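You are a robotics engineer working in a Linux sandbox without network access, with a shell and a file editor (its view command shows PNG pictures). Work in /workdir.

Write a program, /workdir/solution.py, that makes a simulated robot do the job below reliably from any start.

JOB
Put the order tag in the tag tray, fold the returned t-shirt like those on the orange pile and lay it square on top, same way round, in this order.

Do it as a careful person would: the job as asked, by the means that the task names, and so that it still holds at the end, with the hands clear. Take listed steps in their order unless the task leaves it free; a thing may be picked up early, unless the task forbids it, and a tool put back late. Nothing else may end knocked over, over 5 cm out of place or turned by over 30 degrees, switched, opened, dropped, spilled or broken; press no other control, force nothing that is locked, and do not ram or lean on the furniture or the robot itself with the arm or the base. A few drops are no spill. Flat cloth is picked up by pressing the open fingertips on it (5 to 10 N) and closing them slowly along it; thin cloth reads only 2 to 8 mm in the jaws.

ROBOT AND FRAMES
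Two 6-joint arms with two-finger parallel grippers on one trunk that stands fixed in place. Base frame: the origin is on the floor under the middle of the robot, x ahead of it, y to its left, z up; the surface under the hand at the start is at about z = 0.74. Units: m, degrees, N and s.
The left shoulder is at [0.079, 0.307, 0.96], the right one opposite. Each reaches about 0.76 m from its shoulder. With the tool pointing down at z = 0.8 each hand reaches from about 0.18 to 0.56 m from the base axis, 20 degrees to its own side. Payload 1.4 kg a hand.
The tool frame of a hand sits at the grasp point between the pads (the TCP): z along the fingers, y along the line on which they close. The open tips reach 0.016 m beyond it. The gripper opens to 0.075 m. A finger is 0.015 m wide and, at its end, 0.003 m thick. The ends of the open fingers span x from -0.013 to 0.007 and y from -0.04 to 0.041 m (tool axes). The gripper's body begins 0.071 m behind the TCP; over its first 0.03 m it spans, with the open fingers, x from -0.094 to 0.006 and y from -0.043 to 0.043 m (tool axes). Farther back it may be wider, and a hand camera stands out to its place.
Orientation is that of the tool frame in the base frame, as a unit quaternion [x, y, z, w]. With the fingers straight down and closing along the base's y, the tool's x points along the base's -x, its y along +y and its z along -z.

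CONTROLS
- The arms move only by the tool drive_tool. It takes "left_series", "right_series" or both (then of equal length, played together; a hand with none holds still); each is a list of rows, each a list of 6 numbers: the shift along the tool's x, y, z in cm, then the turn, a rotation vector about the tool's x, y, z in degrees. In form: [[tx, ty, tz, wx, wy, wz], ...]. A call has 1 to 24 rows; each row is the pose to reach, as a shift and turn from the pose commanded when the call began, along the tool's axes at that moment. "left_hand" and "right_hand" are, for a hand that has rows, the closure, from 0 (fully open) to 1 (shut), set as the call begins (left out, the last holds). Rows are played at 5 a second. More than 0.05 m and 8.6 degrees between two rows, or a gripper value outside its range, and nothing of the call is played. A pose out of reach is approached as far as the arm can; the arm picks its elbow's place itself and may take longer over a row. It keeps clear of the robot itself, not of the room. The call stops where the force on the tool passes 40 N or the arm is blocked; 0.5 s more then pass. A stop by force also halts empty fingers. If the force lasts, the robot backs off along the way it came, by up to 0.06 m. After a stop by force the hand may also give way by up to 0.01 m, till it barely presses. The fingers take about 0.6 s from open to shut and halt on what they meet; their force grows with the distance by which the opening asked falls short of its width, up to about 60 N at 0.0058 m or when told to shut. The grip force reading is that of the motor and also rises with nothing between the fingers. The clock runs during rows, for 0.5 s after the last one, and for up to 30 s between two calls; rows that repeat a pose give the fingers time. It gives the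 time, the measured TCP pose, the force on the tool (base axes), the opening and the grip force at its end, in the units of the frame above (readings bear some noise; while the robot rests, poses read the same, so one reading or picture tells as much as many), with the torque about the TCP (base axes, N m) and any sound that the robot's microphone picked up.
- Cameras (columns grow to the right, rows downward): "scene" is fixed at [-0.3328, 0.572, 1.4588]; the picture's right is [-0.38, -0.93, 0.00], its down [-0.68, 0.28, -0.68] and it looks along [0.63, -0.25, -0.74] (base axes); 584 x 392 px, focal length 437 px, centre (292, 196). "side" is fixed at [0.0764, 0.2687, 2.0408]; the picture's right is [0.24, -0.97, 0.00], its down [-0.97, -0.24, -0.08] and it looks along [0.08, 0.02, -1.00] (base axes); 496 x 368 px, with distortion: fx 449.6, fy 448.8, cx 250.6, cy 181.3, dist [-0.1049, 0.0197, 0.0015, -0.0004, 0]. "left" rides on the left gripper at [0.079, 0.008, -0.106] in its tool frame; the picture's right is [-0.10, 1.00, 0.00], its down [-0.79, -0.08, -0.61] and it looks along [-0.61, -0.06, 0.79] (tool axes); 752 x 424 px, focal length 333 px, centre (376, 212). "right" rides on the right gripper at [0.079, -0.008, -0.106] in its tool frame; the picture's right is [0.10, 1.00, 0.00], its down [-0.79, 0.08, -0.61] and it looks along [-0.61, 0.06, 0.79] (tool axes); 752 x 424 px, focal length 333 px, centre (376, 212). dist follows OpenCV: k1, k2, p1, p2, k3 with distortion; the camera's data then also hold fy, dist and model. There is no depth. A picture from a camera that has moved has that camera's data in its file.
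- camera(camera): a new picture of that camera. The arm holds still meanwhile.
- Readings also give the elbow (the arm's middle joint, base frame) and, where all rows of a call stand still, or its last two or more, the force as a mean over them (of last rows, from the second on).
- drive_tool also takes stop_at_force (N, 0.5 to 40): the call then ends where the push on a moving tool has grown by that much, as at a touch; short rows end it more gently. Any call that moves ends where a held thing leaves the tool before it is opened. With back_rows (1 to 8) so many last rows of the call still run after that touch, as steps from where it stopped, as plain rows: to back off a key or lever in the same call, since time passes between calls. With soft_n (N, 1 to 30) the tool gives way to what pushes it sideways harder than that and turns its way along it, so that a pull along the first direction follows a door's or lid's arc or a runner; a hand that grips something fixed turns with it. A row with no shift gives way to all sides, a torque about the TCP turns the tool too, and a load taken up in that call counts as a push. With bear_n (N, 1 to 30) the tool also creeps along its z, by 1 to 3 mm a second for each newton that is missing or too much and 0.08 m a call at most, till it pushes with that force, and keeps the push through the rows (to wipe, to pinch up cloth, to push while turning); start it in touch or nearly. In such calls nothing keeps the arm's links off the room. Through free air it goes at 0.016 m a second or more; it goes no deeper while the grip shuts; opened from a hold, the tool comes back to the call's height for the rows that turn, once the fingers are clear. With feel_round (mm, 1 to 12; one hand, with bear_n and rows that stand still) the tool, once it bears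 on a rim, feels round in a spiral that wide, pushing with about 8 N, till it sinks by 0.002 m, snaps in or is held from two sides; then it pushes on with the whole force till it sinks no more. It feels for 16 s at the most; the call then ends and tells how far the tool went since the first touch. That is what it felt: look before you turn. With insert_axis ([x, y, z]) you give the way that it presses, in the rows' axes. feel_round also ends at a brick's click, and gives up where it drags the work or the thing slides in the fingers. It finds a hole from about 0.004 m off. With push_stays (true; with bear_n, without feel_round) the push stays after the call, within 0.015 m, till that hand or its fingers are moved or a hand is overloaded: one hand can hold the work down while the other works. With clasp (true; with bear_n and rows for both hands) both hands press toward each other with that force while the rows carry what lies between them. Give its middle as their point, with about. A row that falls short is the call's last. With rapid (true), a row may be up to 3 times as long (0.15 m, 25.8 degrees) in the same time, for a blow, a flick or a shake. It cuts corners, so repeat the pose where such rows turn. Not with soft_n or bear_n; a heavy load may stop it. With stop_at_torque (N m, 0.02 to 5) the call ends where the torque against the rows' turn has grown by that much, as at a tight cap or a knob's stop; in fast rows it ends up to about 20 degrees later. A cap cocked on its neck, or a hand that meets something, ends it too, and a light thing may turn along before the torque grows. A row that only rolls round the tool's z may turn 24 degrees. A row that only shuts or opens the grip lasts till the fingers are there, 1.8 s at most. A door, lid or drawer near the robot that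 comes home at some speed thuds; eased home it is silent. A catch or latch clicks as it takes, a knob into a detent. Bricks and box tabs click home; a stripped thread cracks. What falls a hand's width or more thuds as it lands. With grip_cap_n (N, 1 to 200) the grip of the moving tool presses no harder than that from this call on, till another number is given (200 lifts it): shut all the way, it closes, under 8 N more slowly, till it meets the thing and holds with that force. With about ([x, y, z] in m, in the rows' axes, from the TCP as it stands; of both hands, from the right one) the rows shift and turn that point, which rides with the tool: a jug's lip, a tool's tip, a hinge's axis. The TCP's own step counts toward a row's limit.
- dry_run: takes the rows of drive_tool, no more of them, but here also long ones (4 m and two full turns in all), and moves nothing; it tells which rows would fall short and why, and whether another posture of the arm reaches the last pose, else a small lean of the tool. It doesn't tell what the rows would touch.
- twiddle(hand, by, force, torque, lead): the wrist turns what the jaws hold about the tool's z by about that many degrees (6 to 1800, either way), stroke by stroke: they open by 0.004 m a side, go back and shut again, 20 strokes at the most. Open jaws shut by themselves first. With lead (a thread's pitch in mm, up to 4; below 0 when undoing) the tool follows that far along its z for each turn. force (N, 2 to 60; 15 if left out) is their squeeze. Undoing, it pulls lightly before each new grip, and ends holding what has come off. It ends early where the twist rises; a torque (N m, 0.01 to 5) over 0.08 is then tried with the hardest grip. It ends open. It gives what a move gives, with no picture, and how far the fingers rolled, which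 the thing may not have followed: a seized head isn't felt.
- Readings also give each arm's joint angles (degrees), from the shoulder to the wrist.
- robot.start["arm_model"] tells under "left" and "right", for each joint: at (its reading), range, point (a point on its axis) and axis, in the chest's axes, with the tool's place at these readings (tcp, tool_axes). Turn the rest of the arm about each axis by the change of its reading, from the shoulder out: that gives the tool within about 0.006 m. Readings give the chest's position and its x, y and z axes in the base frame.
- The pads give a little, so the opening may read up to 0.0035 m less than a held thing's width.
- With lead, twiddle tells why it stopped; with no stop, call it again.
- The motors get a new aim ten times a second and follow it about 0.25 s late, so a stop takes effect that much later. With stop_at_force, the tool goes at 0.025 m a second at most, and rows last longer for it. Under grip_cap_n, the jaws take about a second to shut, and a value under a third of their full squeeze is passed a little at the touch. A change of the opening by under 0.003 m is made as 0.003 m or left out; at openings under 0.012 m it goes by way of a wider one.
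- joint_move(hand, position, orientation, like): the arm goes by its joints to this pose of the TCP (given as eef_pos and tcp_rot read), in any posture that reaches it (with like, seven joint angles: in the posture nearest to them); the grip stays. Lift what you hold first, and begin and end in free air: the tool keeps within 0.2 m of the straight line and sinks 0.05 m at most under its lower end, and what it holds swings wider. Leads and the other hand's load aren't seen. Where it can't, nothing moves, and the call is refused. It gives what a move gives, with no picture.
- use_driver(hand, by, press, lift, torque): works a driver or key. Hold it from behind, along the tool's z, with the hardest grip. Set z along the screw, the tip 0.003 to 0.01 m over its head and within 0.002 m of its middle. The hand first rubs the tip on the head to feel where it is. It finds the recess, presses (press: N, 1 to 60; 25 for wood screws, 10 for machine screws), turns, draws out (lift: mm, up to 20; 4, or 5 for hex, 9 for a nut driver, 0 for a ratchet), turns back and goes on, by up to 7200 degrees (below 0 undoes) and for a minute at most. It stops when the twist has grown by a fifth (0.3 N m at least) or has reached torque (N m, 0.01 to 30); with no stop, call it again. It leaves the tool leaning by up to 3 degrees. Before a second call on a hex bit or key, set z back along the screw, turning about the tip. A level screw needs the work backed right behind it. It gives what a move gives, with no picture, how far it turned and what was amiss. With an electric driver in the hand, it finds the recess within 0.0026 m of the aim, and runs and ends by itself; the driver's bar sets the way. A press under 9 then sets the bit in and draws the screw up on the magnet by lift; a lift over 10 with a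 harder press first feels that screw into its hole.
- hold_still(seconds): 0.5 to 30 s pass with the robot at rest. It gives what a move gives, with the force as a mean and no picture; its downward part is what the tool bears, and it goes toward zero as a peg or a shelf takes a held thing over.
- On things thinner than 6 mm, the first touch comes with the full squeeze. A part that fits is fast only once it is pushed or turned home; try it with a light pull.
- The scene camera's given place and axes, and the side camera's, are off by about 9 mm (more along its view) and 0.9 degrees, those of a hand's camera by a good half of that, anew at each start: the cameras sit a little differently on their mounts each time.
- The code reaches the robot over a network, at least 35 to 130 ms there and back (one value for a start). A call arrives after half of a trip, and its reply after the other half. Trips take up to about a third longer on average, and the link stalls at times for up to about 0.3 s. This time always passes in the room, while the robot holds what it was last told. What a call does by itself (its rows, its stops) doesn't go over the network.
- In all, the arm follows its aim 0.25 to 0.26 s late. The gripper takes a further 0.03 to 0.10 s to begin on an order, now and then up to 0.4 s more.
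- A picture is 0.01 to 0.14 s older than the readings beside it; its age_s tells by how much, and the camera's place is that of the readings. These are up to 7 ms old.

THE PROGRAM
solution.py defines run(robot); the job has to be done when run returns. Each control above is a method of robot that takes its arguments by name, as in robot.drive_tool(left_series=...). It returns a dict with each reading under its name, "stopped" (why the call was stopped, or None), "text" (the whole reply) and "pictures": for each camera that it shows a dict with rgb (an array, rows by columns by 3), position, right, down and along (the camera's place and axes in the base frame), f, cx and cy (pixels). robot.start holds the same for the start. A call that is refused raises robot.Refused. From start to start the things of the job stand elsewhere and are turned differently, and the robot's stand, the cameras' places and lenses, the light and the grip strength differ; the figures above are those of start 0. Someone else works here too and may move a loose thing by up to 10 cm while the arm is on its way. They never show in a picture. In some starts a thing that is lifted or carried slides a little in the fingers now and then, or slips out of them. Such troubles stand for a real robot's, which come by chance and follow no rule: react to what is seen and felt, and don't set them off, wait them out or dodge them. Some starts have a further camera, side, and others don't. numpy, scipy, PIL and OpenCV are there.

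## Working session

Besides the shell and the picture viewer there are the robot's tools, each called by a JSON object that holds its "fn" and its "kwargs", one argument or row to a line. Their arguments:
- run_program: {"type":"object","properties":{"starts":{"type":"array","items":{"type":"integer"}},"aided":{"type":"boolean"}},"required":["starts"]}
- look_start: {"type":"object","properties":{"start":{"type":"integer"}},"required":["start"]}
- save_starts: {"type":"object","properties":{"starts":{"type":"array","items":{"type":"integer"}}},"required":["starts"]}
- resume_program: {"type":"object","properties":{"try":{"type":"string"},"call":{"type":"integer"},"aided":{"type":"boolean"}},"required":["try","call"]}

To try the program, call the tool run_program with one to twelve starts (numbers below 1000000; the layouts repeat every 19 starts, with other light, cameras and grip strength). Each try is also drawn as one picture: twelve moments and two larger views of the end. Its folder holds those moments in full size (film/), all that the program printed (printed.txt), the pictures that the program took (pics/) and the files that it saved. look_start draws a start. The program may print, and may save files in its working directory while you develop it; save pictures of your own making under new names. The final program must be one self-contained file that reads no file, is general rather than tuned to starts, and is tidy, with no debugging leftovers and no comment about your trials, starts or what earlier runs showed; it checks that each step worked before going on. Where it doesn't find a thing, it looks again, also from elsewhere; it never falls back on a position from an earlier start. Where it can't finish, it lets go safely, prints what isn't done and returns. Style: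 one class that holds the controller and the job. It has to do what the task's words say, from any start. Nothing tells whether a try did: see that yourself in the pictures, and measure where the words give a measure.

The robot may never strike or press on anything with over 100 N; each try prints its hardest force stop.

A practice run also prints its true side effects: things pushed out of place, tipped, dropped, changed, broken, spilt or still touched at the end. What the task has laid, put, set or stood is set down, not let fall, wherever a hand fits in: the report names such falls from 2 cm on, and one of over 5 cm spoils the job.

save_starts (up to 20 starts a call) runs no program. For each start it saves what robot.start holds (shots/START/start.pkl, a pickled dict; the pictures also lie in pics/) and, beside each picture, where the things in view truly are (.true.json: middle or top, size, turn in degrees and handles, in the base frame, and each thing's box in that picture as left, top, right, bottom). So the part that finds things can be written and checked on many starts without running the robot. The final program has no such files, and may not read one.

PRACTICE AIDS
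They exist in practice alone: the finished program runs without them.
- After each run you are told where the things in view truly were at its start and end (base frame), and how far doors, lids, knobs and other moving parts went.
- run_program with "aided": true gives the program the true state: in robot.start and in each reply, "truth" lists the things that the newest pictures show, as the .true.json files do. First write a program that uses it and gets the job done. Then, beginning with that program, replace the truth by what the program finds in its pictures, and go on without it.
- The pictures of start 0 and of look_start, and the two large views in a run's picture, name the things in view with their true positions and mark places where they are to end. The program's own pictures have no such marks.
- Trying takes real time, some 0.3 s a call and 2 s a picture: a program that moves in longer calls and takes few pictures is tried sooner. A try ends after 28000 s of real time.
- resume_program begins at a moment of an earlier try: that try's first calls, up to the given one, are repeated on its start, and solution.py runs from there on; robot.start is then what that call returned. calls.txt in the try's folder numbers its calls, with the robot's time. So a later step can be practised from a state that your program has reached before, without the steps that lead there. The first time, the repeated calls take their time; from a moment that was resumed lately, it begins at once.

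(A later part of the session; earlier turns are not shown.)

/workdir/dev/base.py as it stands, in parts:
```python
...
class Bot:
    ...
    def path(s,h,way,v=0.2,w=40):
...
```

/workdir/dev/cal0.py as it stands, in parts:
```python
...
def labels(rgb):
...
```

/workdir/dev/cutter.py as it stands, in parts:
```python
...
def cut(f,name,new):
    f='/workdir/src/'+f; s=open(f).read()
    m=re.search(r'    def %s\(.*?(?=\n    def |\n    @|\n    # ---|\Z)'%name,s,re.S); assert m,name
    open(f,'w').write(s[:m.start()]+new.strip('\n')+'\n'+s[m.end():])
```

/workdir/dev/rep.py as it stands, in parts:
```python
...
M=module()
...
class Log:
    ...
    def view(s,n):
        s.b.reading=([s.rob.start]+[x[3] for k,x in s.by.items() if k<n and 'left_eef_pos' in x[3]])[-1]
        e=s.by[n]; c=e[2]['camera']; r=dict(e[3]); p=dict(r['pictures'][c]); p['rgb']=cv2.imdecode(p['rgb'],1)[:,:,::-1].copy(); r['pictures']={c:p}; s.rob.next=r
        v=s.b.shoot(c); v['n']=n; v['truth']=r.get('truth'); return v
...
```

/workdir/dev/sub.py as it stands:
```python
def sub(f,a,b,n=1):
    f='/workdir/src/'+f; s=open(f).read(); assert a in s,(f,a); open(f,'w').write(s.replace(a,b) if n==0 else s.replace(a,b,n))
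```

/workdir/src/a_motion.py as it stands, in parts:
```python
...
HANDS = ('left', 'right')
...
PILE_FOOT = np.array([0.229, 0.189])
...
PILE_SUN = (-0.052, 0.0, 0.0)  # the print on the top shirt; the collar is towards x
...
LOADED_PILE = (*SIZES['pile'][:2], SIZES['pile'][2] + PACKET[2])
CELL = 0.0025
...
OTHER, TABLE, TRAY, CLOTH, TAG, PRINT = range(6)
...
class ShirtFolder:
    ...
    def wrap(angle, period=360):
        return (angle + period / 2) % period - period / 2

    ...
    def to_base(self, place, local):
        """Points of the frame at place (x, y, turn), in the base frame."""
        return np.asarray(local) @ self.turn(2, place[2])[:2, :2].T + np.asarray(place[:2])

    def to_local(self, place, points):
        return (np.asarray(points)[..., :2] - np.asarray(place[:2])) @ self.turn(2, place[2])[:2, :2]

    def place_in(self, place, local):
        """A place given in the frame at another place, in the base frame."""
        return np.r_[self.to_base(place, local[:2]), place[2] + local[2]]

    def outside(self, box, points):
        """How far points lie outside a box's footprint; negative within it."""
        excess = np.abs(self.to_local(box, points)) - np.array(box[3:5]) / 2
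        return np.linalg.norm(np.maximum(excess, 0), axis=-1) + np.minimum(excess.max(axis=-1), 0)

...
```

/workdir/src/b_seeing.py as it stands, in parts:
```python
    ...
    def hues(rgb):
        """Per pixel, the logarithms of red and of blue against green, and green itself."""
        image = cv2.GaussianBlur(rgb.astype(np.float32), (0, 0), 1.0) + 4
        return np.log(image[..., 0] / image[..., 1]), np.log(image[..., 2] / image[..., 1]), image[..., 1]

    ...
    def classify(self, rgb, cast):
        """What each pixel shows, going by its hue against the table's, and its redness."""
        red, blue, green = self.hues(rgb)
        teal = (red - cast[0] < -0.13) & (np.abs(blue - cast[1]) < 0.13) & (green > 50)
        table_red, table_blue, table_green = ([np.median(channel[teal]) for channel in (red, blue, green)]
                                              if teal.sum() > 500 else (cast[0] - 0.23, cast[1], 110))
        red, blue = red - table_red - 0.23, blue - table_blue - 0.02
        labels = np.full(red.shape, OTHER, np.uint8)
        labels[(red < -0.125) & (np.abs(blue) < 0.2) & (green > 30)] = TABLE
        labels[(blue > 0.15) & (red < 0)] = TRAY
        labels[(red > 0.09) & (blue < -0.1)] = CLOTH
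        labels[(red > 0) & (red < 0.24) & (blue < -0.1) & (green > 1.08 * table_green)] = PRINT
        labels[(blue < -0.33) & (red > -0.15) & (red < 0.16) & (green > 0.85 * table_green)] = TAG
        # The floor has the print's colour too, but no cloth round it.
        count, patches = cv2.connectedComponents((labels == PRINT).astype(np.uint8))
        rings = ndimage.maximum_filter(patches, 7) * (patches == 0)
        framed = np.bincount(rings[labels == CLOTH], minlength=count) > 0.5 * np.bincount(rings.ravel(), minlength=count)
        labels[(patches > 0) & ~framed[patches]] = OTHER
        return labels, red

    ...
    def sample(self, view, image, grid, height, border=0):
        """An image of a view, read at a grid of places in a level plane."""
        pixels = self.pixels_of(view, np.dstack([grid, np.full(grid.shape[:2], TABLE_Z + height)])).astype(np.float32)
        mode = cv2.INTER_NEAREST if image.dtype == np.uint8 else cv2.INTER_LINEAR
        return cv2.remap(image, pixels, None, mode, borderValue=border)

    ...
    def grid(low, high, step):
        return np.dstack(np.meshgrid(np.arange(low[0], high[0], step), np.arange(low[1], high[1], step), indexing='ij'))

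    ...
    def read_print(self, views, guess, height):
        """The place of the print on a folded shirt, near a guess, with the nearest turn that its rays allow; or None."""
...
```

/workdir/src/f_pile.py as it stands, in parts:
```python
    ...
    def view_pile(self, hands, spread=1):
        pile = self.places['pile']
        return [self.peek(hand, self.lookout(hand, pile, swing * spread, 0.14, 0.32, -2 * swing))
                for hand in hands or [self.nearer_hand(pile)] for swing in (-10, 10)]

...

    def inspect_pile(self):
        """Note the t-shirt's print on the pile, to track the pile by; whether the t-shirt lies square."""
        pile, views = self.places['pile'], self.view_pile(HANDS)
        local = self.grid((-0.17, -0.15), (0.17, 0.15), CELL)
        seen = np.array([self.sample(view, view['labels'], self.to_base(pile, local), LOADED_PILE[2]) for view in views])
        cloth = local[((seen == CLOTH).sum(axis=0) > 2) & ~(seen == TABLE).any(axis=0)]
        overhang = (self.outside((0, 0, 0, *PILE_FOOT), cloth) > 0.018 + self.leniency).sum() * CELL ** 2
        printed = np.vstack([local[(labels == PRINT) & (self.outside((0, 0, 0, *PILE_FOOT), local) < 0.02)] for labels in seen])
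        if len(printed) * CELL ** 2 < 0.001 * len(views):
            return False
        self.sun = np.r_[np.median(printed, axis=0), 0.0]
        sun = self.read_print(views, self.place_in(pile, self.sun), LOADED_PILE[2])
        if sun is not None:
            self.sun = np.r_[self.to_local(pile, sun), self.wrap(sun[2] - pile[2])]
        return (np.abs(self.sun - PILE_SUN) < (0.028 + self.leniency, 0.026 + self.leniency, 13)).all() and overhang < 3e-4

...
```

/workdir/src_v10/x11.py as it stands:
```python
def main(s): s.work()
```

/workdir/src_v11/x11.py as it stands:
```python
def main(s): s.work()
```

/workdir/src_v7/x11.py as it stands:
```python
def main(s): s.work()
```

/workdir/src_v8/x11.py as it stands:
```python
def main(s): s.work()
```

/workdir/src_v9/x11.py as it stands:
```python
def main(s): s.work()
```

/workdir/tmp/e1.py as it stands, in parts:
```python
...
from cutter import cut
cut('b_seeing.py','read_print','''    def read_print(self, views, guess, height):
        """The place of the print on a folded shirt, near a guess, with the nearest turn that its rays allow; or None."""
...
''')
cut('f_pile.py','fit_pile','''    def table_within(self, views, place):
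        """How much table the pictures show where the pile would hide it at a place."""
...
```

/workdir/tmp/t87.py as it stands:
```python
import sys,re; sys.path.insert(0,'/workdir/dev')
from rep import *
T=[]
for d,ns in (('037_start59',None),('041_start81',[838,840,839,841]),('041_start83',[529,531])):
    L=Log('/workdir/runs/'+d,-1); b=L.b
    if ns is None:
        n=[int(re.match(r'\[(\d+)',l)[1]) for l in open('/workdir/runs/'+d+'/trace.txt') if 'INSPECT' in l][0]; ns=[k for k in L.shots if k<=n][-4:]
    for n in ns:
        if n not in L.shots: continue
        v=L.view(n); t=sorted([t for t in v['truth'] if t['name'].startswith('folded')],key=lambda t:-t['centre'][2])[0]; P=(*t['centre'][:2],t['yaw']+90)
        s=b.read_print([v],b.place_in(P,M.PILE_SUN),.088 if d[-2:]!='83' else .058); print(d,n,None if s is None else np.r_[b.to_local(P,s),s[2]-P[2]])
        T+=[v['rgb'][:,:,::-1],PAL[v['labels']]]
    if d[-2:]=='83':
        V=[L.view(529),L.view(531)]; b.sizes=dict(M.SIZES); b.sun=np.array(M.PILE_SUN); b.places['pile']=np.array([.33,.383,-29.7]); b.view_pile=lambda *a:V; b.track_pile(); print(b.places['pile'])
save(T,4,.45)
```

```bash
cd /workdir && cat src/d_cloth.py
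```

```text
    # -------------------------------------------------------- seeing the t-shirt

    def clearance(self, points, things=('tray', 'pile')):
        """How far points are from things."""
        return np.minimum.reduce([np.ones(np.shape(points)[:-1]), *(self.outside(box, points) for box in self.obstacles(things))])

    def room(self, points, things=('tray', 'pile')):
        """How far points are from the table's edge and from things."""
        return np.minimum(-self.outside(self.table, points), self.clearance(points, things))

    def chart(self, views, height=0.005):
        """The t-shirt from above: cells that some picture shows as cloth and none as table."""
        grid = self.grid((-0.1, -0.9), (1.0, 0.8), CELL)
        seen = []
        for view in views:
            labels = view['labels'].copy()
            for thing in ('tray', 'pile'):
                corners = self.solid(thing, self.places[thing])
                corners[:, :2] += 0.12 * (corners[:, :2] - self.places[thing][:2])
                pixels = self.pixels_of(view, corners)
                if np.abs(pixels).max() < 5000:
                    hidden = cv2.fillConvexPoly(np.zeros_like(labels), cv2.convexHull(pixels.astype(np.int32)), 1)
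                    labels[(hidden > 0) & (labels != TABLE)] = OTHER
            seen.append(self.sample(view, labels, grid, height))
        seen = np.array(seen)
        votes, bare = ((seen == CLOTH) | (seen == PRINT)).sum(axis=0), seen == TABLE
        # A view that alone shows much table where the others show cloth is misplaced.
        strays = (bare & (bare.sum(axis=0) == 1) & (votes >= 3)).sum(axis=(1, 2)) * CELL ** 2
        trusted = (strays < 0.003) | (strays < strays.max())
        cloth = (votes > 0) & ~bare[trusted].any(axis=0)
        cloth = self.morph(cloth & (self.outside(self.table, grid) < 0.002), cv2.MORPH_OPEN, 3)
        outlines = self.outlines(self.morph(cloth, cv2.MORPH_CLOSE, 5))
        if not outlines or max(map(cv2.contourArea, outlines)) * CELL ** 2 < 0.003:
            return None
        outline = max(outlines, key=cv2.contourArea)
        mask = cv2.fillPoly(np.zeros(cloth.shape, np.uint8), [outline], 1) > 0
        printed = self.morph(mask, cv2.MORPH_ERODE, 3) & ((seen == PRINT).sum(axis=0) > 0.5 * (seen == CLOTH).sum(axis=0))
        return {'grid': grid, 'mask': mask, 'points': grid[mask], 'print': grid[printed], 'views': views,
                'outline': grid[outline[:, 1], outline[:, 0]], 'middle': grid[mask].mean(axis=0),
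                'area': mask.sum() * CELL ** 2, 'height': height}

    def watch(self, middle, height=0.005):
        """Look at the t-shirt, thought to lie round a place, from several sides."""
        for attempt in range(3):
            views = []
            for hand in HANDS:
                if self.radius(hand, middle) < 0.75 or attempt:
                    for swing, distance in ((-12, 0.36), (12, 0.2)) if hand == 'left' else ((12, 0.36), (-12, 0.2)):
                        views.append(self.peek(hand, self.lookout(hand, middle, swing * (1 + 2 * attempt), distance)))
                self.rest([hand])
            shirt = self.chart(views + [self.shoot(camera) for camera in self.fixed_cameras], height)
            if shirt and (attempt or np.linalg.norm(shirt['middle'] - middle) < 0.2):
                return shirt
            middle = shirt['middle'] if shirt else middle
        raise RuntimeError('the t-shirt is not to be seen')

    @staticmethod
    def tip(shirt, spot):
        """A point of the outline, with the way into the cloth and the share of cloth round it."""
        near = shirt['points'][np.linalg.norm(shirt['points'] - spot, axis=1) < 0.04]
        inward = near.mean(axis=0) - spot
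        return {'at': spot, 'inward': inward / np.linalg.norm(inward), 'cover': len(near) * CELL ** 2 / (np.pi * 0.04 ** 2)}

    def tips(self, shirt):
        """The corners of the outline, sharpest first."""
        found = []
        for tip in sorted((self.tip(shirt, spot) for spot in shirt['outline'][::2]), key=lambda tip: tip['cover']):
            if tip['cover'] < 0.4 and all(np.linalg.norm(tip['at'] - other['at']) > 0.06 for other in found):
                found.append(tip)
        return found

    def edge_near(self, shirt, spot):
        """The point of the cloth's edge that is nearest to a spot, and the way into the cloth there."""
        outline = shirt['outline']
        index = np.linalg.norm(outline - spot, axis=1).argmin()
        piece = outline[np.arange(index - 6, index + 7) % len(outline)]
        middle = piece.mean(axis=0)
        along, inward = np.linalg.svd(piece - middle)[2]
        near = shirt['points'][np.linalg.norm(shirt['points'] - middle, axis=1) < 0.02]
        return middle + along * (along @ (outline[index] - middle)), inward * np.sign(inward @ (near.mean(axis=0) - middle))

    @staticmethod
    def beyond(polygon, points):
        """How far points lie outside a polygon; negative within it."""
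        edges = np.roll(polygon, -1, axis=0) - polygon
        spans = np.asarray(points)[..., None, :] - polygon
        shares = np.clip((spans * edges).sum(axis=-1) / (edges ** 2).sum(axis=-1), 0, 1)
        distances = np.linalg.norm(spans - shares[..., None] * edges, axis=-1).min(axis=-1)
        angles = np.degrees(np.arctan2(spans[..., 1], spans[..., 0]))
        winding = ShirtFolder.wrap(np.roll(angles, -1, axis=-1) - angles).sum(axis=-1)
        return np.where(np.abs(winding) > 180, -distances, distances)

    def fit(self, shirt, polygon, place):
        """The place (x, y, turn), near a given one, at which a pattern's outline best agrees with the cloth's."""
        outline = self.thinned(shirt['outline'], 250)
        terms = [(np.arange(3), lambda place: 1000 * self.beyond(polygon, self.to_local(place, outline)), 0.05)]
        return self.adjust(place, np.array([0.02, 0.02, 5]), terms, np.geomspace(15, 5, 6))

    @staticmethod
    def sun_on(shirt):
        """Where the print is, if most of it shows; else None."""
        return np.median(shirt['print'], axis=0) if len(shirt['print']) * CELL ** 2 > 0.002 else None

    def recognise(self, shirt):
        """The place of the hem's middle and the way to the collar, for cloth that lies more or less open."""
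        step, centre = 4 * CELL, np.array([0.21, 0.0])
        window = self.grid((-0.4, -0.4), (0.405, 0.405), step) + centre
        body = self.beyond(BODY, window) / step
        whole = np.minimum(self.beyond(SHIRT, window) / step, body)
        # Cloth counts for a place within the pattern and against it outside, most of all near the hem's edges.
        worth = np.select([whole > 0, body > 0, window[..., 0] > 0.25], [np.maximum(0.5 - 0.8 * whole, -2), 0.6, 0.7], 1.0)
        worth = (worth - 2 * body * np.exp(-body ** 2 / 4) * (window[..., 0] < 0.18)).astype(np.float32)
        cloth = cv2.resize(shirt['mask'].astype(np.float32), None, fx=0.25, fy=0.25, interpolation=cv2.INTER_AREA)
        spots, sun = shirt['grid'][0, 0] + step * (self.grid((0, 0), cloth.shape, 1) + 0.375), self.sun_on(shirt)
        best = (-np.inf, None)
        for turn in range(0, 360, 6):
            turned = cv2.warpAffine(worth, cv2.getRotationMatrix2D((40, 40), turn, 1), worth.shape,
                                    borderMode=cv2.BORDER_REPLICATE)
            score = cv2.filter2D(cloth, -1, turned, borderType=cv2.BORDER_CONSTANT)
            if sun is not None:
                misses = np.linalg.norm(spots + self.to_base((0, 0, turn), SHIRT_SUN - centre) - sun, axis=-1)
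                score = score + 150 / (1 + (misses / 0.03) ** 2)
            if score.max() > best[0]:
                best = score.max(), np.r_[self.to_base((*spots.reshape(-1, 2)[score.argmax()], turn), -centre), turn]
        return best[1]

    def corners(self, shirt, place):
        """The tips that stand for the hem's ends and the sleeves, in turn round the cloth, each with a cost for doubt."""
        local, found = self.to_local(place, shirt['outline']), []
        for side, part in ((-1, 'hem'), (-1, 'sleeve'), (1, 'sleeve'), (1, 'hem')):
            corner, outward, slack = ((0.0, 0.155), (-1.0, 1.0), 0.025) if part == 'hem' else ((0.31, 0.21), (0.3, 1.0), 0.045)
            index = (local * [1, side] @ outward).argmax()
            doubt = max(0.0, np.linalg.norm(local[index] * [1, side] - corner) / slack - 1)
            found.append({**self.tip(shirt, shirt['outline'][index]), 'part': part, 'doubt': 0.6 * doubt})
        return found

    def realign(self, hand, shirt, spot):
        """How far from its charted place a hand's camera, close by, sees the cloth's edge round a spot."""
        view = self.shoot(hand)
        table = self.morph(self.morph(view['labels'] == TABLE, cv2.MORPH_OPEN, 3), cv2.MORPH_DILATE, 11)
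        edge = np.vstack(self.outlines(self.morph(view['labels'] == CLOTH, cv2.MORPH_OPEN, 5)) + [np.zeros((0, 2), int)])
        rays = self.rays_of(view, edge[table[edge[:, 1], edge[:, 0]]])
        rays = self.thinned(rays[np.linalg.norm(self.on_plane(view, rays, shirt['height']) - spot, axis=1) < 0.1], 80)
        if len(rays) < 20:
            return np.zeros(2)
        # An edge that faces the camera shows its foot, one that faces away its top.
        points = np.array([self.on_plane(view, rays, height) for height in (0.003, shirt['height'] + 0.002)])
        outline = shirt['outline'][::3]
        terms = [(np.arange(2), lambda shift: 1000 * self.beyond(outline, points - shift).min(axis=0), 2 / len(rays))]
        return self.adjust(np.zeros(2), np.full(2, 0.004), terms, np.geomspace(25, 5, 6))

    # ------------------------------------------------------------ handling cloth

    def reach_margin(self, hand, points):
        """Roughly how far within a hand's reach points at the table's height lie."""
        radius = self.radius(hand, points)
        return np.minimum.reduce([PINCH_REACH - radius, radius - 0.18,
                                  self.outside(MOUNTING_PLATE, points) - 0.075 - 0.35 * np.maximum(radius - 0.45, 0)])

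    def pinch_margin(self, hand, points):
        return np.minimum.reduce([self.reach_margin(hand, points), -self.outside(self.table, points) - 0.01,
                                  self.clearance(points) - 0.045])

    def pinch_choices(self, hand, spot, heading):
        """All poses with level fingertips at a spot, best first, each with a cost for leaning and for its heading."""
        if self.room(spot, ['pile']) < 0.008 or self.clearance(spot, ['tray']) < 0.04:
            return []
        azimuth, choices = self.azimuth(hand, spot), []
        for swing, tilt in itertools.product(range(-105, 106, 15), range(-28, 45, 8)):
            axes = self.attitude(azimuth + swing, tilt)
            pose = self.point(spot, 0) - FINGER_TIP * axes[:, 2], axes
            if all(self.reaches(hand, pose[0] + rise * UP, axes) for rise in (-0.004, 0.04)):
                choices.append((abs(self.wrap(azimuth + swing - heading, 180)) + abs(tilt) + 0.1 * abs(swing), pose))
        return sorted(choices, key=lambda choice: choice[0])

    def best_ways(self, choices):
        """Of each hand's ways, given with their costs, the cheapest that leave the arms room; or None."""
        if not all(choices.values()):
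            return None
        if len(choices) == 1:
            return {hand: min(choice, key=lambda option: option[0])[1] for hand, choice in choices.items()}
        left, right = (np.array([[self.balls(hand, pose) for pose in way] for _, way in choices[hand]]) for hand in HANDS)
        gaps = np.array([(np.linalg.norm(balls[:, :, None, :3] - right[:, :, None, :, :3], axis=-1)
                          - balls[:, :, None, 3] - right[:, :, None, :, 3]).min(axis=(1, 2, 3)) for balls in left])
        costs = np.add.outer(*([cost for cost, _ in choices[hand]] for hand in HANDS))
        best = np.unravel_index((costs - 4000 * np.minimum(gaps, 0.04) + 1e4 * (gaps < ARMS_GAP)).argmin(), gaps.shape)
        return {hand: choices[hand][index][1] for hand, index in zip(HANDS, best)} if gaps[best] >= ARMS_GAP else None

    def holding_at(self, hand, tip, axes):
        """The pose with the fingertips at a point that differs least from these axes, or None."""
        for twist in (0, -12, 12, -24, 24, -36, 36, -50, 50):
            pose = tip - FINGER_TIP * axes[:, 2], self.turn(2, twist) @ axes
            for _ in range(2):
                pose = pose and self.lean(hand, tip - FINGER_TIP * pose[1][:, 2], pose[1])
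            if pose:
                return pose
        return None

    def plan_hold(self, tips, turns, heading):
        """Ways that pinch at each hand's first point and lead the tips through the others, turned as asked; or None."""
        choices = {}
        for hand, points in tips.items():
            choices[hand] = []
            for cost, first in self.pinch_choices(hand, points[0][:2], heading)[:40]:
                way, strain = [first], []
                for tip, turn in zip(points[1:], turns[1:]):
                    way.append(self.holding_at(hand, tip, turn @ first[1]))
                    if way[-1] is None or self.angle_between(way[-1][1], way[-2][1]) > 75:
                        break
                    strain.append(self.angle_between(way[-1][1], turn @ first[1]))
                else:
                    choices[hand].append((cost + np.mean(strain) + strain[-1], way))
        return self.best_ways(choices)

    def shifted(self, hand, pose, shift):
        """A pose moved by a level shift, and leaned if it then has to."""
        return self.lean(hand, pose[0] + np.r_[shift, 0], pose[1]) or pose

    def hover(self, poses, opening):
        """Take empty hands to poses near each other, one after the other; whether they got there."""
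        if len(poses) == 1:
            self.travel(*next(iter(poses.items())), 0.1, opening)
            return True
        second, height = max(itertools.product(HANDS, (0.06, 0.1, 0.16)), key=lambda option: self.gap_on_way(
            option[0], self.way_over(option[0], poses[option[0]], option[1]), poses[self.other(option[0])]))
        self.travel(self.other(second), poses[self.other(second)], 0.1, opening)
        return self.move({second: self.way_over(second, poses[second], height)}, 0.4, opening)

    def touch_down(self, aims, force):
        """Come down on what lies under the fingertips and bear on it."""
        self.move({hand: [(position + 0.014 * UP, axes)] for hand, (position, axes) in aims.items()}, 0.12)
        self.move({hand: [self.correct(hand, (position + 0.005 * UP, axes))] for hand, (position, axes) in aims.items()}, 0.1)
        light = list(aims)
        for _ in range(4):
            self.move({hand: [self.aimed(hand)] * 3 for hand in light}, bear_n=force)
            light = [hand for hand in light if self.reading[hand + '_wrist_force'][2] < 4]
            if not light:
                break

    def close_on_cloth(self, aims, force):
        """Bear on the cloth and shut the fingers."""
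< truncated lines 243-330 >
...self.actual('right')[0])

    def hanging_place(self):
        """Where the hands hold the cloth up: ahead of the robot, well over the table."""
        spots = np.c_[np.full(41, 0.44), np.linspace(-0.2, 0.2, 41)]
        return spots[(np.minimum(self.room(spots), 0.16) - 0.1 * np.abs(spots[:, 1])).argmax()]

    def plan_lift(self, poses, centre):
        """Waypoints that raise two pinches and turn them square to the robot without the arms' meeting; or None."""
        left, right = (poses[hand][0][:2] for hand in HANDS)
        middle, facing = (left + right) / 2, self.wrap(self.bearing(left - right) - 90)
        width, high, best = max(0.22, np.linalg.norm(left - right) - 0.02), self.hanging_place(), (ARMS_GAP, None)
        for turns, heights in (((0.8, 0.45), (0.22, 0.38)), ((0.6, 0.25), (0.14, 0.3)), ((0.55, 0.1), (0.07, 0.15))):
            steps = [self.pair((middle + centre) / 2, turns[0] * facing, width, heights[0]),
                     self.pair((centre + high) / 2, turns[1] * facing, width, heights[1]),
                     self.pair(high, 0.0, width, HANG_HEIGHT)]
            ways = {hand: [(position, axes), self.lean(hand, position + 0.04 * UP, axes),
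                           *(step[hand] for step in steps if all(step.values()))] for hand, (position, axes) in poses.items()}
            gap = all(steps[-1].values()) and min(self.least_gap(ways), 0.04)
            if gap > best[0]:
                best = gap, {hand: way[1:] for hand, way in ways.items()}
        return best[1]

    def lift_and_stretch(self, ways):
        """Raise both pinches, part them till the cloth is taut and shake it; the taut width, or None if it slipped."""
        high, width = self.hanging_place(), np.linalg.norm(ways['left'][-1][0] - ways['right'][-1][0])
        if not self.move(ways):
            return None
        while width - self.hands_apart() < 0.015:
            width += 0.035
            if width > 0.6 or not self.move_pair([(high, 0.0, width, HANG_HEIGHT)]):
                return None
        width = self.hands_apart() - 0.012
        shaken = self.move_pair([(high, 0.0, width, HANG_HEIGHT - dip) for dip in (0, 0.09, 0, 0.09, 0, 0)], speed=0.6)
        return width if shaken and all(map(self.has_cloth, HANDS)) else None

    def best_lay(self, facings, rate):
        """The best rating of a lay and its end (x, y, facing); rate gets a function from the lay's frame to the base's."""
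        ends = self.grid((0.1, -0.5), (0.72, 0.5), 0.01).reshape(-1, 2)
        scores = np.array([rate(lambda ahead, across: ends + self.to_base((0, 0, facing), (ahead, across)), facing)
                           - 1e-4 * abs(facing) for facing in facings])
        facing, end = np.unravel_index(scores.argmax(), scores.shape)
        return scores.max(), np.array([*ends[end], facings[facing]])

    def plan_lay(self, width, depth, margin=0.02, hem=None):
        """Where the hands end that lay cloth ahead of them, or behind them, so that its far tips can be pinched next;
        or the hem's ends, if the hem hangs from a hand."""
        covered = [(ahead, across * (0.02 + (width + ahead / depth * (0.33 - width)) / 2))
                   for ahead in np.linspace(0, depth, 5) for across in np.linspace(-1, 1, 7)]
        if hem is None:
            wanted = [(hand, depth - 0.01, side * 0.135) for hand, side in SIDES.items()]
            covered += [(-0.035, across) for across in (-0.1, 0.1)]
        else:
            across = SIDES[hem] * (width / 2 - 0.01)
            wanted = [(hem, max(depth - 0.04, 0), across), (self.other(hem), min(depth + 0.04, 0), across)]
            covered += [(share * depth, -SIDES[hem] * (width / 2 + 0.08)) for share in (0.25, 0.5, 0.75)]

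        def rate(at, facing):
            room = np.minimum.reduce([self.room(at(*spot)) for spot in covered])
            ends = {hand: at(0, side * width / 2) for hand, side in SIDES.items()}
            inside = np.minimum(*(-self.outside(self.table, end) - margin for end in ends.values()))
            reach = np.minimum.reduce([part for hand, side in SIDES.items() for part in (
                self.reach_margin(hand, ends[hand]) + 0.02 * (depth < 0),
                HIGH_REACH - self.radius(hand, at(depth, side * width / 2)))])
            onward = np.minimum(*(self.pinch_margin(hand, at(ahead, across)) for hand, ahead, across in wanted))
            return (np.minimum(room, 0.03) + 5 * np.minimum(room + 0.025, 0) + np.minimum(inside, 0.0) + 8 * np.minimum(reach, 0.0)
                    + 0.5 * np.minimum(onward, 0.04) + 2 * np.minimum(onward, 0.0) + 0.1 * np.minimum(room, onward)
                    + 5e-4 * SIDES.get(hem, 0) * facing)
        return self.best_lay(np.arange(-30.0, 31.0, 5.0), rate)[1]

    def plan_final_lay(self, things=('tray', 'pile')):
        """A rating of the best lay for folding, by the hem and with the collar towards the robot, and its end."""
        def rate(at, _):
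            def least(measure, alongs, acrosses):
                return np.minimum.reduce([measure(at(-along, across)) for along in alongs for across in acrosses])

            def inside(points):
                return -self.outside(self.table, points)

            def within(reach, along, across):
                return np.minimum(*(reach - self.radius(hand, at(-along, side * across)) for hand, side in SIDES.items()))

            def clear(points):
                return self.clearance(points, things)
            body = least(clear, np.linspace(-0.02, 0.38, 6), np.linspace(-0.157, 0.157, 5)) - 0.045
            sleeves = (0.23, 0.31), (-0.22, 0.22)
            lying = np.minimum(least(inside, (0, 0.38), (-0.09, 0.09)) - 0.015, least(inside, (0.32,), (0,)) - 0.07)
            near = least(lambda points: self.outside(MOUNTING_PLATE, points) - 0.05, (0.41,), (-0.075, 0.075))
            # The hands have to reach the hem's ends, the end of the half fold, and the pile before the fold.
            far = np.minimum(within(PINCH_REACH, 0.005, 0.146), within(0.667, -0.015, 0.06))
            needs = np.minimum(far + 0.025, 0) + np.minimum(within(0.545, 0.445, 0.08), 0) + np.minimum(near, 0)
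            return (2 * needs + np.minimum(body, 0) + np.minimum(lying, 0) + 0.15 * np.minimum(far, 0.03)
                    + 0.3 * np.minimum(least(clear, *sleeves) - 0.02, 0) + 0.15 * np.minimum(least(inside, *sleeves) - 0.02, 0)
                    + 0.1 * np.minimum(np.minimum(near, lying), 0.04))
        return self.best_lay(np.arange(-45.0, 46.0, 5.0), rate)

    @staticmethod
    def descent(run, length):
        """Distances from the end and heights by which a hand lays down cloth that hangs from it."""
        return [(run, length + 0.02), *np.linspace((run - 0.012, min(run, length) - 0.01), (0.025, 0.028), 6), (0.0, 0.02)]

    def lay_out(self, width, end, depth):
        """Lay the hanging cloth so that it ends ahead of the hands by a depth, or behind them if that is negative."""
        way, length = np.sign(depth) * self.direction(end[2]), abs(depth)
        run = max([run for run in np.arange(0.1, length + 0.02, 0.01)
                   if all(pose for height in (length + 0.02, HANG_HEIGHT - 0.04)
                          for pose in self.pair(end[:2] + (run + 0.01) * way, end[2], width, height).values())], default=0.1)
        if not self.move_pair([(end[:2] + run * way, end[2], width, HANG_HEIGHT - 0.04)], speed=0.15):
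            return False
        self.call('hold_still', seconds=1.0)
        if not self.move_pair([(end[:2] + along * way, end[2], width, height) for along, height in self.descent(run, length)],
                              speed=0.18):
            return False
        self.let_go(HANDS, {hand: [self.shifted(hand, self.aimed(hand), -0.025 * way)] for hand in HANDS})
        return True

    def holds(self, shirt, place, tried):
        """Ways to hold the t-shirt by two tips, most promising first: the tips, the kind of hold and how to lay it."""
        options = [(5 - 3 * min(np.linalg.norm(left['at'] - right['at']), 0.3) + left['cover'] + right['cover'],
                    (left, right), 'any') for left, right in itertools.permutations(self.tips(shirt), 2)]
        corners = self.corners(shirt, place) if shirt['area'] > HEAP_AREA else []
        face_up = self.sun_on(shirt) is not None
        for index, step in itertools.product(range(len(corners)), (1, -1)):
            left, right = corners[index], corners[(index + step) % 4]
            # Taken clockwise, the side that lies on top hangs towards the robot.
            kind = left['part'], right['part'], (step == -1) != face_up
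            lays = max(LAYS_LEFT.get(kind, 2.6), 1.6 * face_up)
            again = 2 * (tried[-1:] == [kind]) + 0.1 * tried.count(kind)
            options.append((lays + again + left['doubt'] + right['doubt'], (left, right), kind))
        ranked = []
        for cost, (left, right), kind in options:
            across = self.wrap(self.bearing(left['at'] - right['at']) - 90)
            if abs(across) < 115 and np.linalg.norm(left['at'] - right['at']) > 0.16:
                ranked.append((cost + 0.3 * (across / 90) ** 2 + 0.15 * self.chance.random(), (left, right), across, kind))
        return [option[1:] for option in sorted(ranked, key=lambda option: option[0])]

    def plan_grasp(self, shirt, place, tried):
        """The best hold that the hands can take: its kind, the poses for pinching and the way up; or None."""
        insets = (0.022, 0.034, 0.046) if self.sun_on(shirt) is None else (0.022, 0.034, 0.046, 0.06, 0.075)
        for tips, across, kind in self.holds(shirt, place, tried):
            choices = {}
            for hand, tip in zip(HANDS, tips):
                spots = (tip['at'] + inset * tip['inward'] for inset in insets)
                choices[hand] = next(filter(None, (self.pinch_choices(hand, spot, 0.5 * across) for spot in spots)), [])
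            ways = self.best_ways({hand: [(cost, [pose]) for cost, pose in choice] for hand, choice in choices.items()})
            poses = ways and {hand: way[0] for hand, way in ways.items()}
            lift = poses and self.plan_lift(poses, shirt['middle'])
            if lift:
                return kind, poses, lift
        return None

    def trail(self, hand, way):
        """Lead the hand that holds the cloth along a way, then lay the cloth in a line where both can take its ends."""
        middles = self.grid((0.15, -0.5), (0.65, 0.5), 0.02).reshape(-1, 2)
        best = (-np.inf, None)
        for angle in np.arange(20.0, 161.0, 10.0):
            half = 0.2 * self.direction(angle)
            room = np.minimum.reduce([self.room(middles + share * half) for share in np.linspace(-1, 1, 9)]) - 0.08
            reach = np.minimum(self.pinch_margin('left', middles + half), self.pinch_margin('right', middles - half))
            score = (np.minimum(room, 0.05) + 3 * np.minimum(room, 0) + 2 * np.minimum(reach, 0.08)
                     - 1e-4 * abs(angle - 90) - 0.05 * np.abs(middles[:, 1]))
            if score.max() > best[0]:
                best = score.max(), (middles[score.argmax()] - half, middles[score.argmax()] + half)
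        start, end = best[1] if hand == 'left' else best[1][::-1]
        way = [*way, (start, 0.52), *((end + share * (start - end), 0.025 + 0.45 * share ** 0.9) for share in np.linspace(1, 0, 7))]
        self.move({hand: [pose for pose in (self.stance(hand, self.point(*step)) for step in way) if pose]})
        self.let_go([hand])

    def fetch(self, shirt):
        """Lift the t-shirt with one hand, by a tip if one can be had, and lay it before both."""
        tips = [tip['at'] + 0.022 * tip['inward'] for tip in self.tips(shirt)]
        for spot in [*self.chance.permutation(tips), *self.chance.permutation(shirt['points'])[:100]]:
            hand = self.nearer_hand(spot)
            choices = self.pinch_margin(hand, spot) > 0 and self.pinch_choices(hand, spot, self.azimuth(hand, spot))
            if choices:
                if self.pinch({hand: choices[0][1]}, shirt):
                    self.trail(hand, [(spot, 0.07), ((spot + shirt['middle']) / 2, 0.25), (shirt['middle'], 0.45)])
                return
        raise RuntimeError('the t-shirt is out of reach')

    def lies_flat(self, shirt, place, tolerance):
        """Whether the t-shirt lies face down with its collar towards the robot and its body spread out."""
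        local = self.to_local(place, shirt['outline'])
        body = (local[:, 0] < 0.2) | (np.abs(local[:, 1]) < 0.1)
        pattern = self.grid((0, -0.24), (0.44, 0.24), 0.01)
        on_table = np.mean(self.outside(self.table, self.to_base(place, pattern[self.beyond(SHIRT, pattern) < 0])) < 0)
        return (np.percentile(np.abs(self.beyond(SHIRT, local[body])), 90) < tolerance
                and shirt['area'] > (0.15 - 1.6 * tolerance) * on_table
                and abs(self.wrap(place[2])) > 120 and len(shirt['print']) * CELL ** 2 < 0.0008)

    def shake_out(self, shirt, place, tried):
        """Lift the t-shirt and lay it again, more open than it was; whether that was the lay for folding."""
        grasp = self.plan_grasp(shirt, place, tried)
        if grasp is None:
            self.fetch(shirt)
            return False
        kind, poses, lift = grasp
        tried.append(kind)
        width = self.pinch(poses, shirt) and self.lift_and_stretch(lift)
        if not width:
            return False
        if kind == ('hem', 'hem', True) and width < 0.335:
            return self.lay_out(width, self.plan_final_lay()[1], -0.42)
        if kind != 'any' and kind[0] != kind[1] and 0.3 < width < 0.42:
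            # Held by a side, it is laid face up, so that the hem's ends then come into the proper hands.
            depth = 0.34 if kind[2] else -0.34
            self.lay_out(width, self.plan_lay(width, depth, hem=HANDS[kind.index('hem')]), depth)
        else:
            # Only after a lay by the sleeves, face down, do the far tips matter more than the near ones.
            margin = 0.02 if kind == ('sleeve', 'sleeve', False) else 0.09
            depth = 0.33 if shirt['area'] > HEAP_AREA else 0.25
            width = min(width, LAY_WIDTH)
            self.lay_out(width, self.plan_lay(width, depth, margin), depth)
        return False

    def spread(self, shirt):
        """Lay the t-shirt flat, face down, with its collar towards the robot; its chart and its place."""
        tried, place = [], self.recognise(shirt)
        for tolerance in np.linspace(0.009, 0.022, MOST_LAYS):
            final = self.shake_out(shirt, place, tried)
            if any(self.holding.values()):
                self.set_down()
            shirt = self.watch(self.hanging_place())
            place = self.recognise(shirt)
            if final and self.lies_flat(shirt, self.fit(shirt, SHIRT, place), tolerance):
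                return shirt, self.fit(shirt, SHIRT, place)
        raise RuntimeError('the t-shirt is not spread out')
```

```bash
cd /workdir && sed -n 238,335p src/d_cloth.py; cat dev/rep.py; cat dev/folds.py
```

```text
            if not light:
                break

    def close_on_cloth(self, aims, force):
        """Bear on the cloth and shut the fingers."""
        self.holding.update(dict.fromkeys(aims, True))
        self.touch_down(aims, force)
        self.set_jaws(aims, 0.0, bear_n=force, grip_cap_n=60)

    def pinch(self, poses, shirt, opening=0.04, tries=3):
        """Pinch the cloth at a pose for each hand; the corrections of the aims, or None if one got none."""
        if not self.hover({hand: self.lean(hand, position + 0.05 * UP, axes) for hand, (position, axes) in poses.items()}, opening):
            return None
        shifts = {hand: self.realign(hand, shirt, position[:2]) for hand, (position, _) in poses.items()}
        if max(map(np.linalg.norm, shifts.values())) > 0.035:
            return None
        for attempt in range(tries):
            aims = {}
            for hand, (position, axes) in poses.items():
                inward = shirt['middle'] - position[:2]
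                # On a stretched arm, leaning fingers slide forward as they bear down, so they start a little short.
                short = np.interp(self.radius(hand, position), (0.35, 0.6), (0.0, 0.016)) * axes[:2, 2]
                aims[hand] = self.shifted(hand, (position, axes),
                                          shifts[hand] - short + 0.005 * attempt * inward / np.linalg.norm(inward))
            self.close_on_cloth(aims, 6 + attempt)
            poses = {hand: pose for hand, pose in poses.items() if not self.has_cloth(hand)}
            if not poses:
                return shifts
            self.move({hand: [(aims[hand][0] + 0.025 * UP, aims[hand][1])] for hand in poses}, 0.12)
            self.set_jaws(poses, opening + 0.008 * (attempt + 1))
        return None

    def has_cloth(self, hand):
        return self.grip_width(hand) > 0.0008

    def let_go(self, hands, stroke=None, opening=0.025):
        """Open the fingers, stroke the pinched end flat if asked to, and draw them up till they shut on nothing."""
        self.set_jaws(hands, opening)
        if stroke:
            self.move(stroke, 0.1)
        self.holding.update(dict.fromkeys(hands, False))
        low = {hand: self.aimed(hand) for hand in hands}
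        for attempt in range(1, 4):
            self.raise_hands(low, 0.07)
            self.set_jaws(low, 0.0)
            low = {hand: pose for hand, pose in low.items() if self.has_cloth(hand)}
            if not low:
                return
            self.move({hand: [pose] for hand, pose in low.items()}, 0.1)
            self.set_jaws(low, 0.05)
            self.move({hand: [self.lean(hand, position - 0.03 * attempt * axes[:, 2], axes) or (position, axes)]
                       for hand, (position, axes) in low.items()}, 0.1)
        self.raise_hands(low, 0.07)

    def set_down(self):
        """Lower whatever the hands hold, hanging cloth on a free part of the table, and let go."""
        full = [hand for hand in HANDS if self.holding[hand] and self.has_cloth(hand)]
        hands = [hand for hand in full if self.aimed(hand)[0][2] > TABLE_Z + 0.16]
        for _ in range(3):
            if hands and self.arms_gap({hand: self.aimed(hand) for hand in HANDS}) < 0.04:
                self.step_apart()
        if len(hands) == 2:
            width = np.clip(self.hands_apart(), 0.22, 0.3)
            self.lay_out(width, self.plan_lay(width, 0.2, 0.12), 0.2)
        elif hands:
            hand = hands[0]
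            self.let_go([self.other(hand)])
            self.rest([self.other(hand)])
            self.trail(hand, [])
        else:
            for hand in full:
                position, axes = self.aimed(hand)
                self.move({hand: [(self.point(position, min(position[2] - TABLE_Z, 0.025)), axes)]}, 0.1, stop_at_force=10)
        if any(self.holding.values()):
            self.let_go([hand for hand in HANDS if self.holding[hand]], opening=0.06)

    def pair(self, middle, facing, width, height):
        """Poses of both hands side by side, on a line across the direction that they face."""
        poses = {}
        for hand, side in zip(HANDS, (0.5, -0.5)):
            spot = np.asarray(middle) + side * width * self.direction(facing + 90)
            roll = np.clip(0.7 * self.wrap(facing - self.azimuth(hand, spot)), -50, 50)
            poses[hand] = self.stance(hand, self.point(spot, height), roll)
        return poses

    def move_pair(self, steps, **options):
        poses = [pose for pose in (self.pair(*step) for step in steps) if all(pose.values())]
        return bool(poses) and self.move({hand: [pose[hand] for pose in poses] for hand in HANDS}, **options)

    # ----------------------------------------------------------------- spreading

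    def hands_apart(self):
        return np.linalg.norm(self.actual('left')[0] - self.actual('right')[0])

    def hanging_place(self):
        """Where the hands hold the cloth up: ahead of the robot, well over the table."""
        spots = np.c_[np.full(41, 0.44), np.linspace(-0.2, 0.2, 41)]
        return spots[(np.minimum(self.room(spots), 0.16) - 0.1 * np.abs(spots[:, 1])).argmax()]
"""offline access to a logged try"""
import sys; sys.path.insert(0,'/workdir/dev')
from fake import *
import glob
np.set_printoptions(precision=3,suppress=True,linewidth=200)
M=module()
def entries(d):
    out=[]
    with open(d+'/log.pkl','rb') as f:
        while True:
            try: out.append(pickle.load(f))
            except EOFError: return out
class One:
    def __init__(s,start): s.start=start
    def camera(s,camera): return s.next
class Log:
    def __init__(s,d,state=None):
        s.E=entries(d); st=dict(s.E[0][3]); st['pictures']={c:{'rgb':cv2.imread(f'{d}/pics/000_{c}.png')[:,:,::-1]} for c in s.E[0][4] if os.path.exists(f'{d}/pics/000_{c}.png')}; s.rob=One(st); s.b=M.ShirtFolder(s.rob)
        s.states=[(e[0],e[2],e[3]) for e in s.E if e[1]=='state']; s.shots=[e[0] for e in s.E if e[1]=='camera']; s.by={e[0]:e for e in s.E if e[1] not in('state','start','data')}
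        s.data=[(e[0],e[2],e[3]) for e in s.E if e[1]=='data']
        s.truth={}
        for e in s.by.values():
            for t in e[3].get('truth') or []:
                if not(t['name'].startswith('folded') and t['centre'][2]<0.785): s.truth.setdefault(t['name'],t)
        if state is not None: s.use(state)
    def use(s,i):
        for k,v in s.states[i][2].items():
            if k!='truth': setattr(s.b,k,v)
        s.b.errors={k:np.r_[v,np.zeros(17)][:17] for k,v in s.b.errors.items()}
    def view(s,n):
        s.b.reading=([s.rob.start]+[x[3] for k,x in s.by.items() if k<n and 'left_eef_pos' in x[3]])[-1]
        e=s.by[n]; c=e[2]['camera']; r=dict(e[3]); p=dict(r['pictures'][c]); p['rgb']=cv2.imdecode(p['rgb'],1)[:,:,::-1].copy(); r['pictures']={c:p}; s.rob.next=r
        v=s.b.shoot(c); v['n']=n; v['truth']=r.get('truth'); return v
    def views(s,a=0,b=1e9): return [s.view(n) for n in s.shots if a<=n<=b]
PAL=np.array([[60,60,60],[130,130,60],[255,60,0],[0,110,255],[0,255,255],[200,230,255]],'u1')
def tile(T,cols):
    h=max(t.shape[0] for t in T); w=max(t.shape[1] for t in T); T=[np.pad(t,((0,h-t.shape[0]),(0,w-t.shape[1]),(0,0))) for t in T]
    while len(T)%cols: T.append(0*T[0])
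    return np.vstack([np.hstack(T[i:i+cols]) for i in range(0,len(T),cols)])
def save(T,cols,scale=1,name='m'):
    im=tile(T,cols); cv2.imwrite(f'/workdir/tmp/{name}.png',cv2.resize(im,None,fx=scale,fy=scale,interpolation=cv2.INTER_AREA))
"""folds.py RUN starts [res]: the looks from FLAT on, one row per fold"""
from seq import *
R=[]; res=float(sys.argv[3]) if len(sys.argv)>3 else 0.0018; cols=int(sys.argv[4]) if len(sys.argv)>4 else 6
for s in sys.argv[2].split(','):
    d=f'/workdir/runs/{sys.argv[1]}_start{s}'; L=Log(d,-1); N=[n for n,t,x in L.data if t=='shirt']; P=panels(d,res=res,size=0.54)
    for n in [n for n,t,x in L.states if t=='flat']:
        i=max(k for k,m in enumerate(N) if m<=n); stop=min([m for m,t,x in L.states if m>n and t in('flat','slid','laid','end')]+[1e9])
        r=[P[k]() for k in range(i,len(N)) if N[k]<=stop][:cols]; R+=r+[0*r[0]]*(cols-len(r))
save(R,cols)
```

```bash
cd /workdir && cp -r src src_v12 && ./mk.sh src/x11.py && cat > tmp/t90.py <<'E'
import sys; sys.path.insert(0,'/workdir/dev')
from rep import *
L=Log('/workdir/runs/041_start81',-1); b=L.b
v=L.view(841); rgb=v['rgb']; lab=v['labels']
cl=ndimage=M.ndimage
hole=ndimage.binary_fill_holes((lab==3)|(lab==5))&(lab==0)
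print(hole.sum(), np.percentile(rgb[hole],[5,25,50,75,95],axis=0))
print('print',np.percentile(rgb[lab==5],[5,25,50,75,95],axis=0))
print('cloth',np.percentile(rgb[lab==3],[5,25,50,75,95],axis=0))
print('table',np.percentile(rgb[lab==1],[5,25,50,75,95],axis=0))
r,bl,g=b.hues(rgb); print(np.percentile(v['red'][hole],[5,50,95]),np.percentile(bl[hole],[5,50,95]),b.casts)
E
cd dev && OMP_NUM_THREADS=1 python ../tmp/t90.py
```

```text
1767 [[252. 251. 203.]
 [254. 254. 210.]
 [255. 255. 215.]
 [255. 255. 219.]
 [255. 255. 223.]]
print [[211. 179. 131.]
 [229. 196. 146.]
 [249. 203. 152.]
 [255. 229. 176.]
 [255. 248. 199.]]
cloth [[126.  88.  63.]
 [165. 127.  88.]
 [220. 138.  95.]
 [239. 150.  99.]
 [252. 161. 110.]]
table [[112. 136. 127.]
 [121. 148. 138.]
 [127. 155. 145.]
 [135. 164. 153.]
 [142. 172. 161.]]
[-0.039 -0.035 -0.006] [-0.215 -0.173 -0.132] {'scene': (np.float32(-0.03389261), np.float32(-0.033788133)), 'right': (np.float32(0.056708585), np.float32(-0.063016444)), 'left': (np.float32(-0.018301133), np.float32(-0.05014228)), 'side': (np.float32(-0.023954898), np.float32(-0.025373293))}
```

```bash
cd /workdir/dev && python - <<'E'
from sub import sub
from cutter import cut
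sub('b_seeing.py',"""        labels[(red > 0) & (red < 0.24) & (blue < -0.1) & (green > 1.08 * table_green)] = PRINT
""","""        labels[(red > 0) & (red < 0.24) & (blue < -0.1) & (green > 1.08 * table_green) | (green > 250)] = PRINT
""")
cut('f_pile.py','inspect_pile','''
    def inspect_pile(self):
        """Note the t-shirt's print on the pile, to track the pile by; whether the t-shirt lies square."""
        pile, views = self.places['pile'], self.view_pile(HANDS)
        sun = self.read_print(views, self.place_in(pile, PILE_SUN), LOADED_PILE[2])
        if sun is None:
            return False
        self.sun = np.r_[self.to_local(pile, sun), self.wrap(sun[2] - pile[2])]
        local = self.grid((-0.17, -0.15), (0.17, 0.15), CELL)
        seen = np.array([self.sample(view, view['labels'], self.to_base(pile, local), LOADED_PILE[2]) for view in views])
        cloth = local[((seen == CLOTH).sum(axis=0) > 2) & ~(seen == TABLE).any(axis=0)]
        overhang = (self.outside((0, 0, 0, *PILE_FOOT), cloth) > 0.018 + self.leniency).sum() * CELL ** 2
        return (np.abs(self.sun - PILE_SUN) < (0.028 + self.leniency, 0.026 + self.leniency, 13)).all() and overhang < 3e-4
''')
E
cd .. && ./mk.sh src/x11.py && cd dev && OMP_NUM_THREADS=1 python ../tmp/t87.py; for s in 75 77 78 79 80 81 82 83 89 91 94; do echo == $s; grep -E "JUDGE|INSPECT|PACKET|FAILED" ../runs/041_start$s/trace.txt | cut -c1-330; done
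```

```text
037_start59 774 [-0.07  -0.02  -9.821]
037_start59 776 [-0.072 -0.02  -9.884]
037_start59 778 [-0.07  -0.02  -9.167]
037_start59 781 [-0.072 -0.018 -8.871]
041_start81 839 [-0.056 -0.006  4.324]
041_start81 841 [-0.056 -0.006  5.793]
041_start83 529 [-0.066 -0.002  0.357]
041_start83 531 [-0.066  0.     0.85 ]
[ 0.337  0.34  19.577]
== 75
== 77
[455] t=682/2384 PACKET False [ 0.59  -0.127 23.233  0.206  0.2  ] out 0.012 sun None
[455] t=682/2384 FAILED RuntimeError('the t-shirt is not folded neatly')
[601] t=912/3229 FAILED ", line 2181, in logged
== 78
[426] t=652/2242 PACKET True [ 0.599  0.009 -3.427  0.216  0.185] out 0.009 sun [-4.20e-02  5.00e-03  6.81e+00]
[515] t=761/2490 INSPECT True [-4.50e-02  5.00e-03  6.49e+00]
[515] t=761/2490 JUDGE corners [[-99, -81], [86, -91], [91, 99], [-103, 87]] neck [94, 31] own [[93, 47], [86, -26], [-9, 6], [-64, 23]] z [10, 10, 7, 7, 12] top 0.039
[545] t=815/2579 FAILED RuntimeError('a place is out of reach')
[588] t=886/2724 FAILED RuntimeError('a place is out of reach')
== 79
[430] t=658/2394 PACKET False [ 0.65  -0.006  1.206  0.214  0.192] out 0.017 sun None
[430] t=658/2394 FAILED RuntimeError('the t-shirt is not folded neatly')
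[591] t=883/3133 FAILED ", line 2181, in logged
== 80
[322] t=486/1682 PACKET False [ 0.618 -0.018 -1.322  0.224  0.199] out 0.013 sun [-0.029  0.023  1.594]
[322] t=486/1682 FAILED RuntimeError('the t-shirt is not folded neatly')
[637] t=957/3184 PACKET False [ 0.494 -0.007  6.949  0.376  0.202] out 0.043 sun None
[662] t=993/3250 PACKET False [ 4.930e-01 -6.000e-03  6.868e+00  3.680e-01  2.020e-01] out 0.051 sun None
[687] t=1026/3303 PACKET False [ 4.880e-01 -6.000e-03  7.856e+00  3.740e-01  1.970e-01] out 0.045 sun None
[712] t=1068/3401 PACKET False [6.0100e-01 6.0000e-03 1.1768e+01 1.8900e-01 2.0600e-01] out 0.009 sun [-4.9000e-02 -3.0000e-03  1.7141e+01]
[712] t=1068/3401 FAILED RuntimeError('the t-shirt is not folded neatly')
[795] t=1186/3769 FAILED ", line 2181, in logged
== 81
[397] t=591/2237 PACKET False [ 0.613 -0.001 -0.314  0.217  0.175] out 0.023 sun [-0.025 -0.023 -2.123]
[397] t=591/2237 FAILED RuntimeError('the t-shirt is not folded neatly')
[622] t=932/3341 PACKET False [ 0.481 -0.02   7.394  0.414  0.164] out 0.013 sun None
[647] t=968/3410 PACKET False [ 0.48  -0.021  7.814  0.414  0.166] out 0.012 sun None
[672] t=1006/3507 PACKET False [ 6.030e-01 -3.000e-03  9.381e+00  2.070e-01  1.780e-01] out 0.004 sun None
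[697] t=1043/3623 PACKET True [ 0.545 -0.014  6.568  0.212  0.179] out 0.005 sun None
[788] t=1160/3889 INSPECT True [-0.057  0.012  4.54 ]
[788] t=1160/3889 JUDGE corners [[-97, 82], [-88, -84], [93, -82], [84, 94]] neck [104, 15] own [[77, -1], [84, -59], [-45, -61], [-8, 73]] z [5, 21, 15, 17, 6] top 0.045
[831] t=1229/3988 FAILED RuntimeError('a place is out of reach')
[851] t=1268/4049 FAILED RuntimeError('a place is out of reach')
== 82
[471] t=697/2495 FAILED ", line 2181, in logged
== 83
[466] t=699/2198 PACKET False [  0.608   0.159 -24.211   0.201   0.194] out 0.013 sun [-0.052 -0.014  1.693]
[491] t=733/2305 PACKET True [  0.547   0.185 -29.792   0.203   0.192] out 0.01 sun [-5.200e-02 -1.000e-03 -1.487e+00]
[753] t=1046/3364 PACKET False [  0.278   0.453 -45.123   0.156   0.249] out 0.031 sun [-0.039 -0.031  2.155]
[753] t=1046/3364 FAILED RuntimeError('the t-shirt does not lie square on the pile')
[1151] t=1528/4412 FAILED :
== 89
[448] t=683/2359 PACKET False [ 0.46   0.012 -1.387  0.393  0.173] out 0.03 sun None
[473] t=721/2474 PACKET True [0.587 0.012 0.661 0.206 0.176] out 0.007 sun [-0.042 -0.012 -0.729]
[601] t=876/2779 INSPECT True [-0.054 -0.006  2.523]
[601] t=876/2779 JUDGE corners [[-110, 89], [-99, -83], [88, -83], [99, 86]] neck [89, 3] own [[94, 45], [81, -25], [-36, -54], [-50, 48]] z [13, 11, 10, 16, 16] top 0.037
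[631] t=930/2855 FAILED RuntimeError('a place is out of reach')
[662] t=988/2965 FAILED RuntimeError('a place is out of reach')
== 91
[345] t=476/1564 PACKET False [0.595 0.02  0.655 0.208 0.203] out 0.019 sun [-0.042 -0.016  3.75 ]
[345] t=476/1564 FAILED RuntimeError('the t-shirt is not folded neatly')
[608] t=858/2995 FAILED ", line 2181, in logged
== 94
[430] t=661/2261 PACKET True [0.637 0.009 1.887 0.205 0.192] out 0.008 sun [-0.027 -0.006 -3.132]
[523] t=767/2498 INSPECT True [-0.044 -0.007 -1.917]
[523] t=767/2498 JUDGE corners [[-101, 93], [-101, -89], [98, -80], [80, 106]] neck [94, -7] own [[85, 67], [87, -31], [-9, 5], [-34, 25]] z [10, 10, 5, 5, 10] top 0.04
[537] t=796/2545 FAILED RuntimeError('a place is out of reach')
[566] t=844/2714 FAILED RuntimeError('a place is out of reach')grep: ../runs/041_start75/trace.txt: No such file or directory
```

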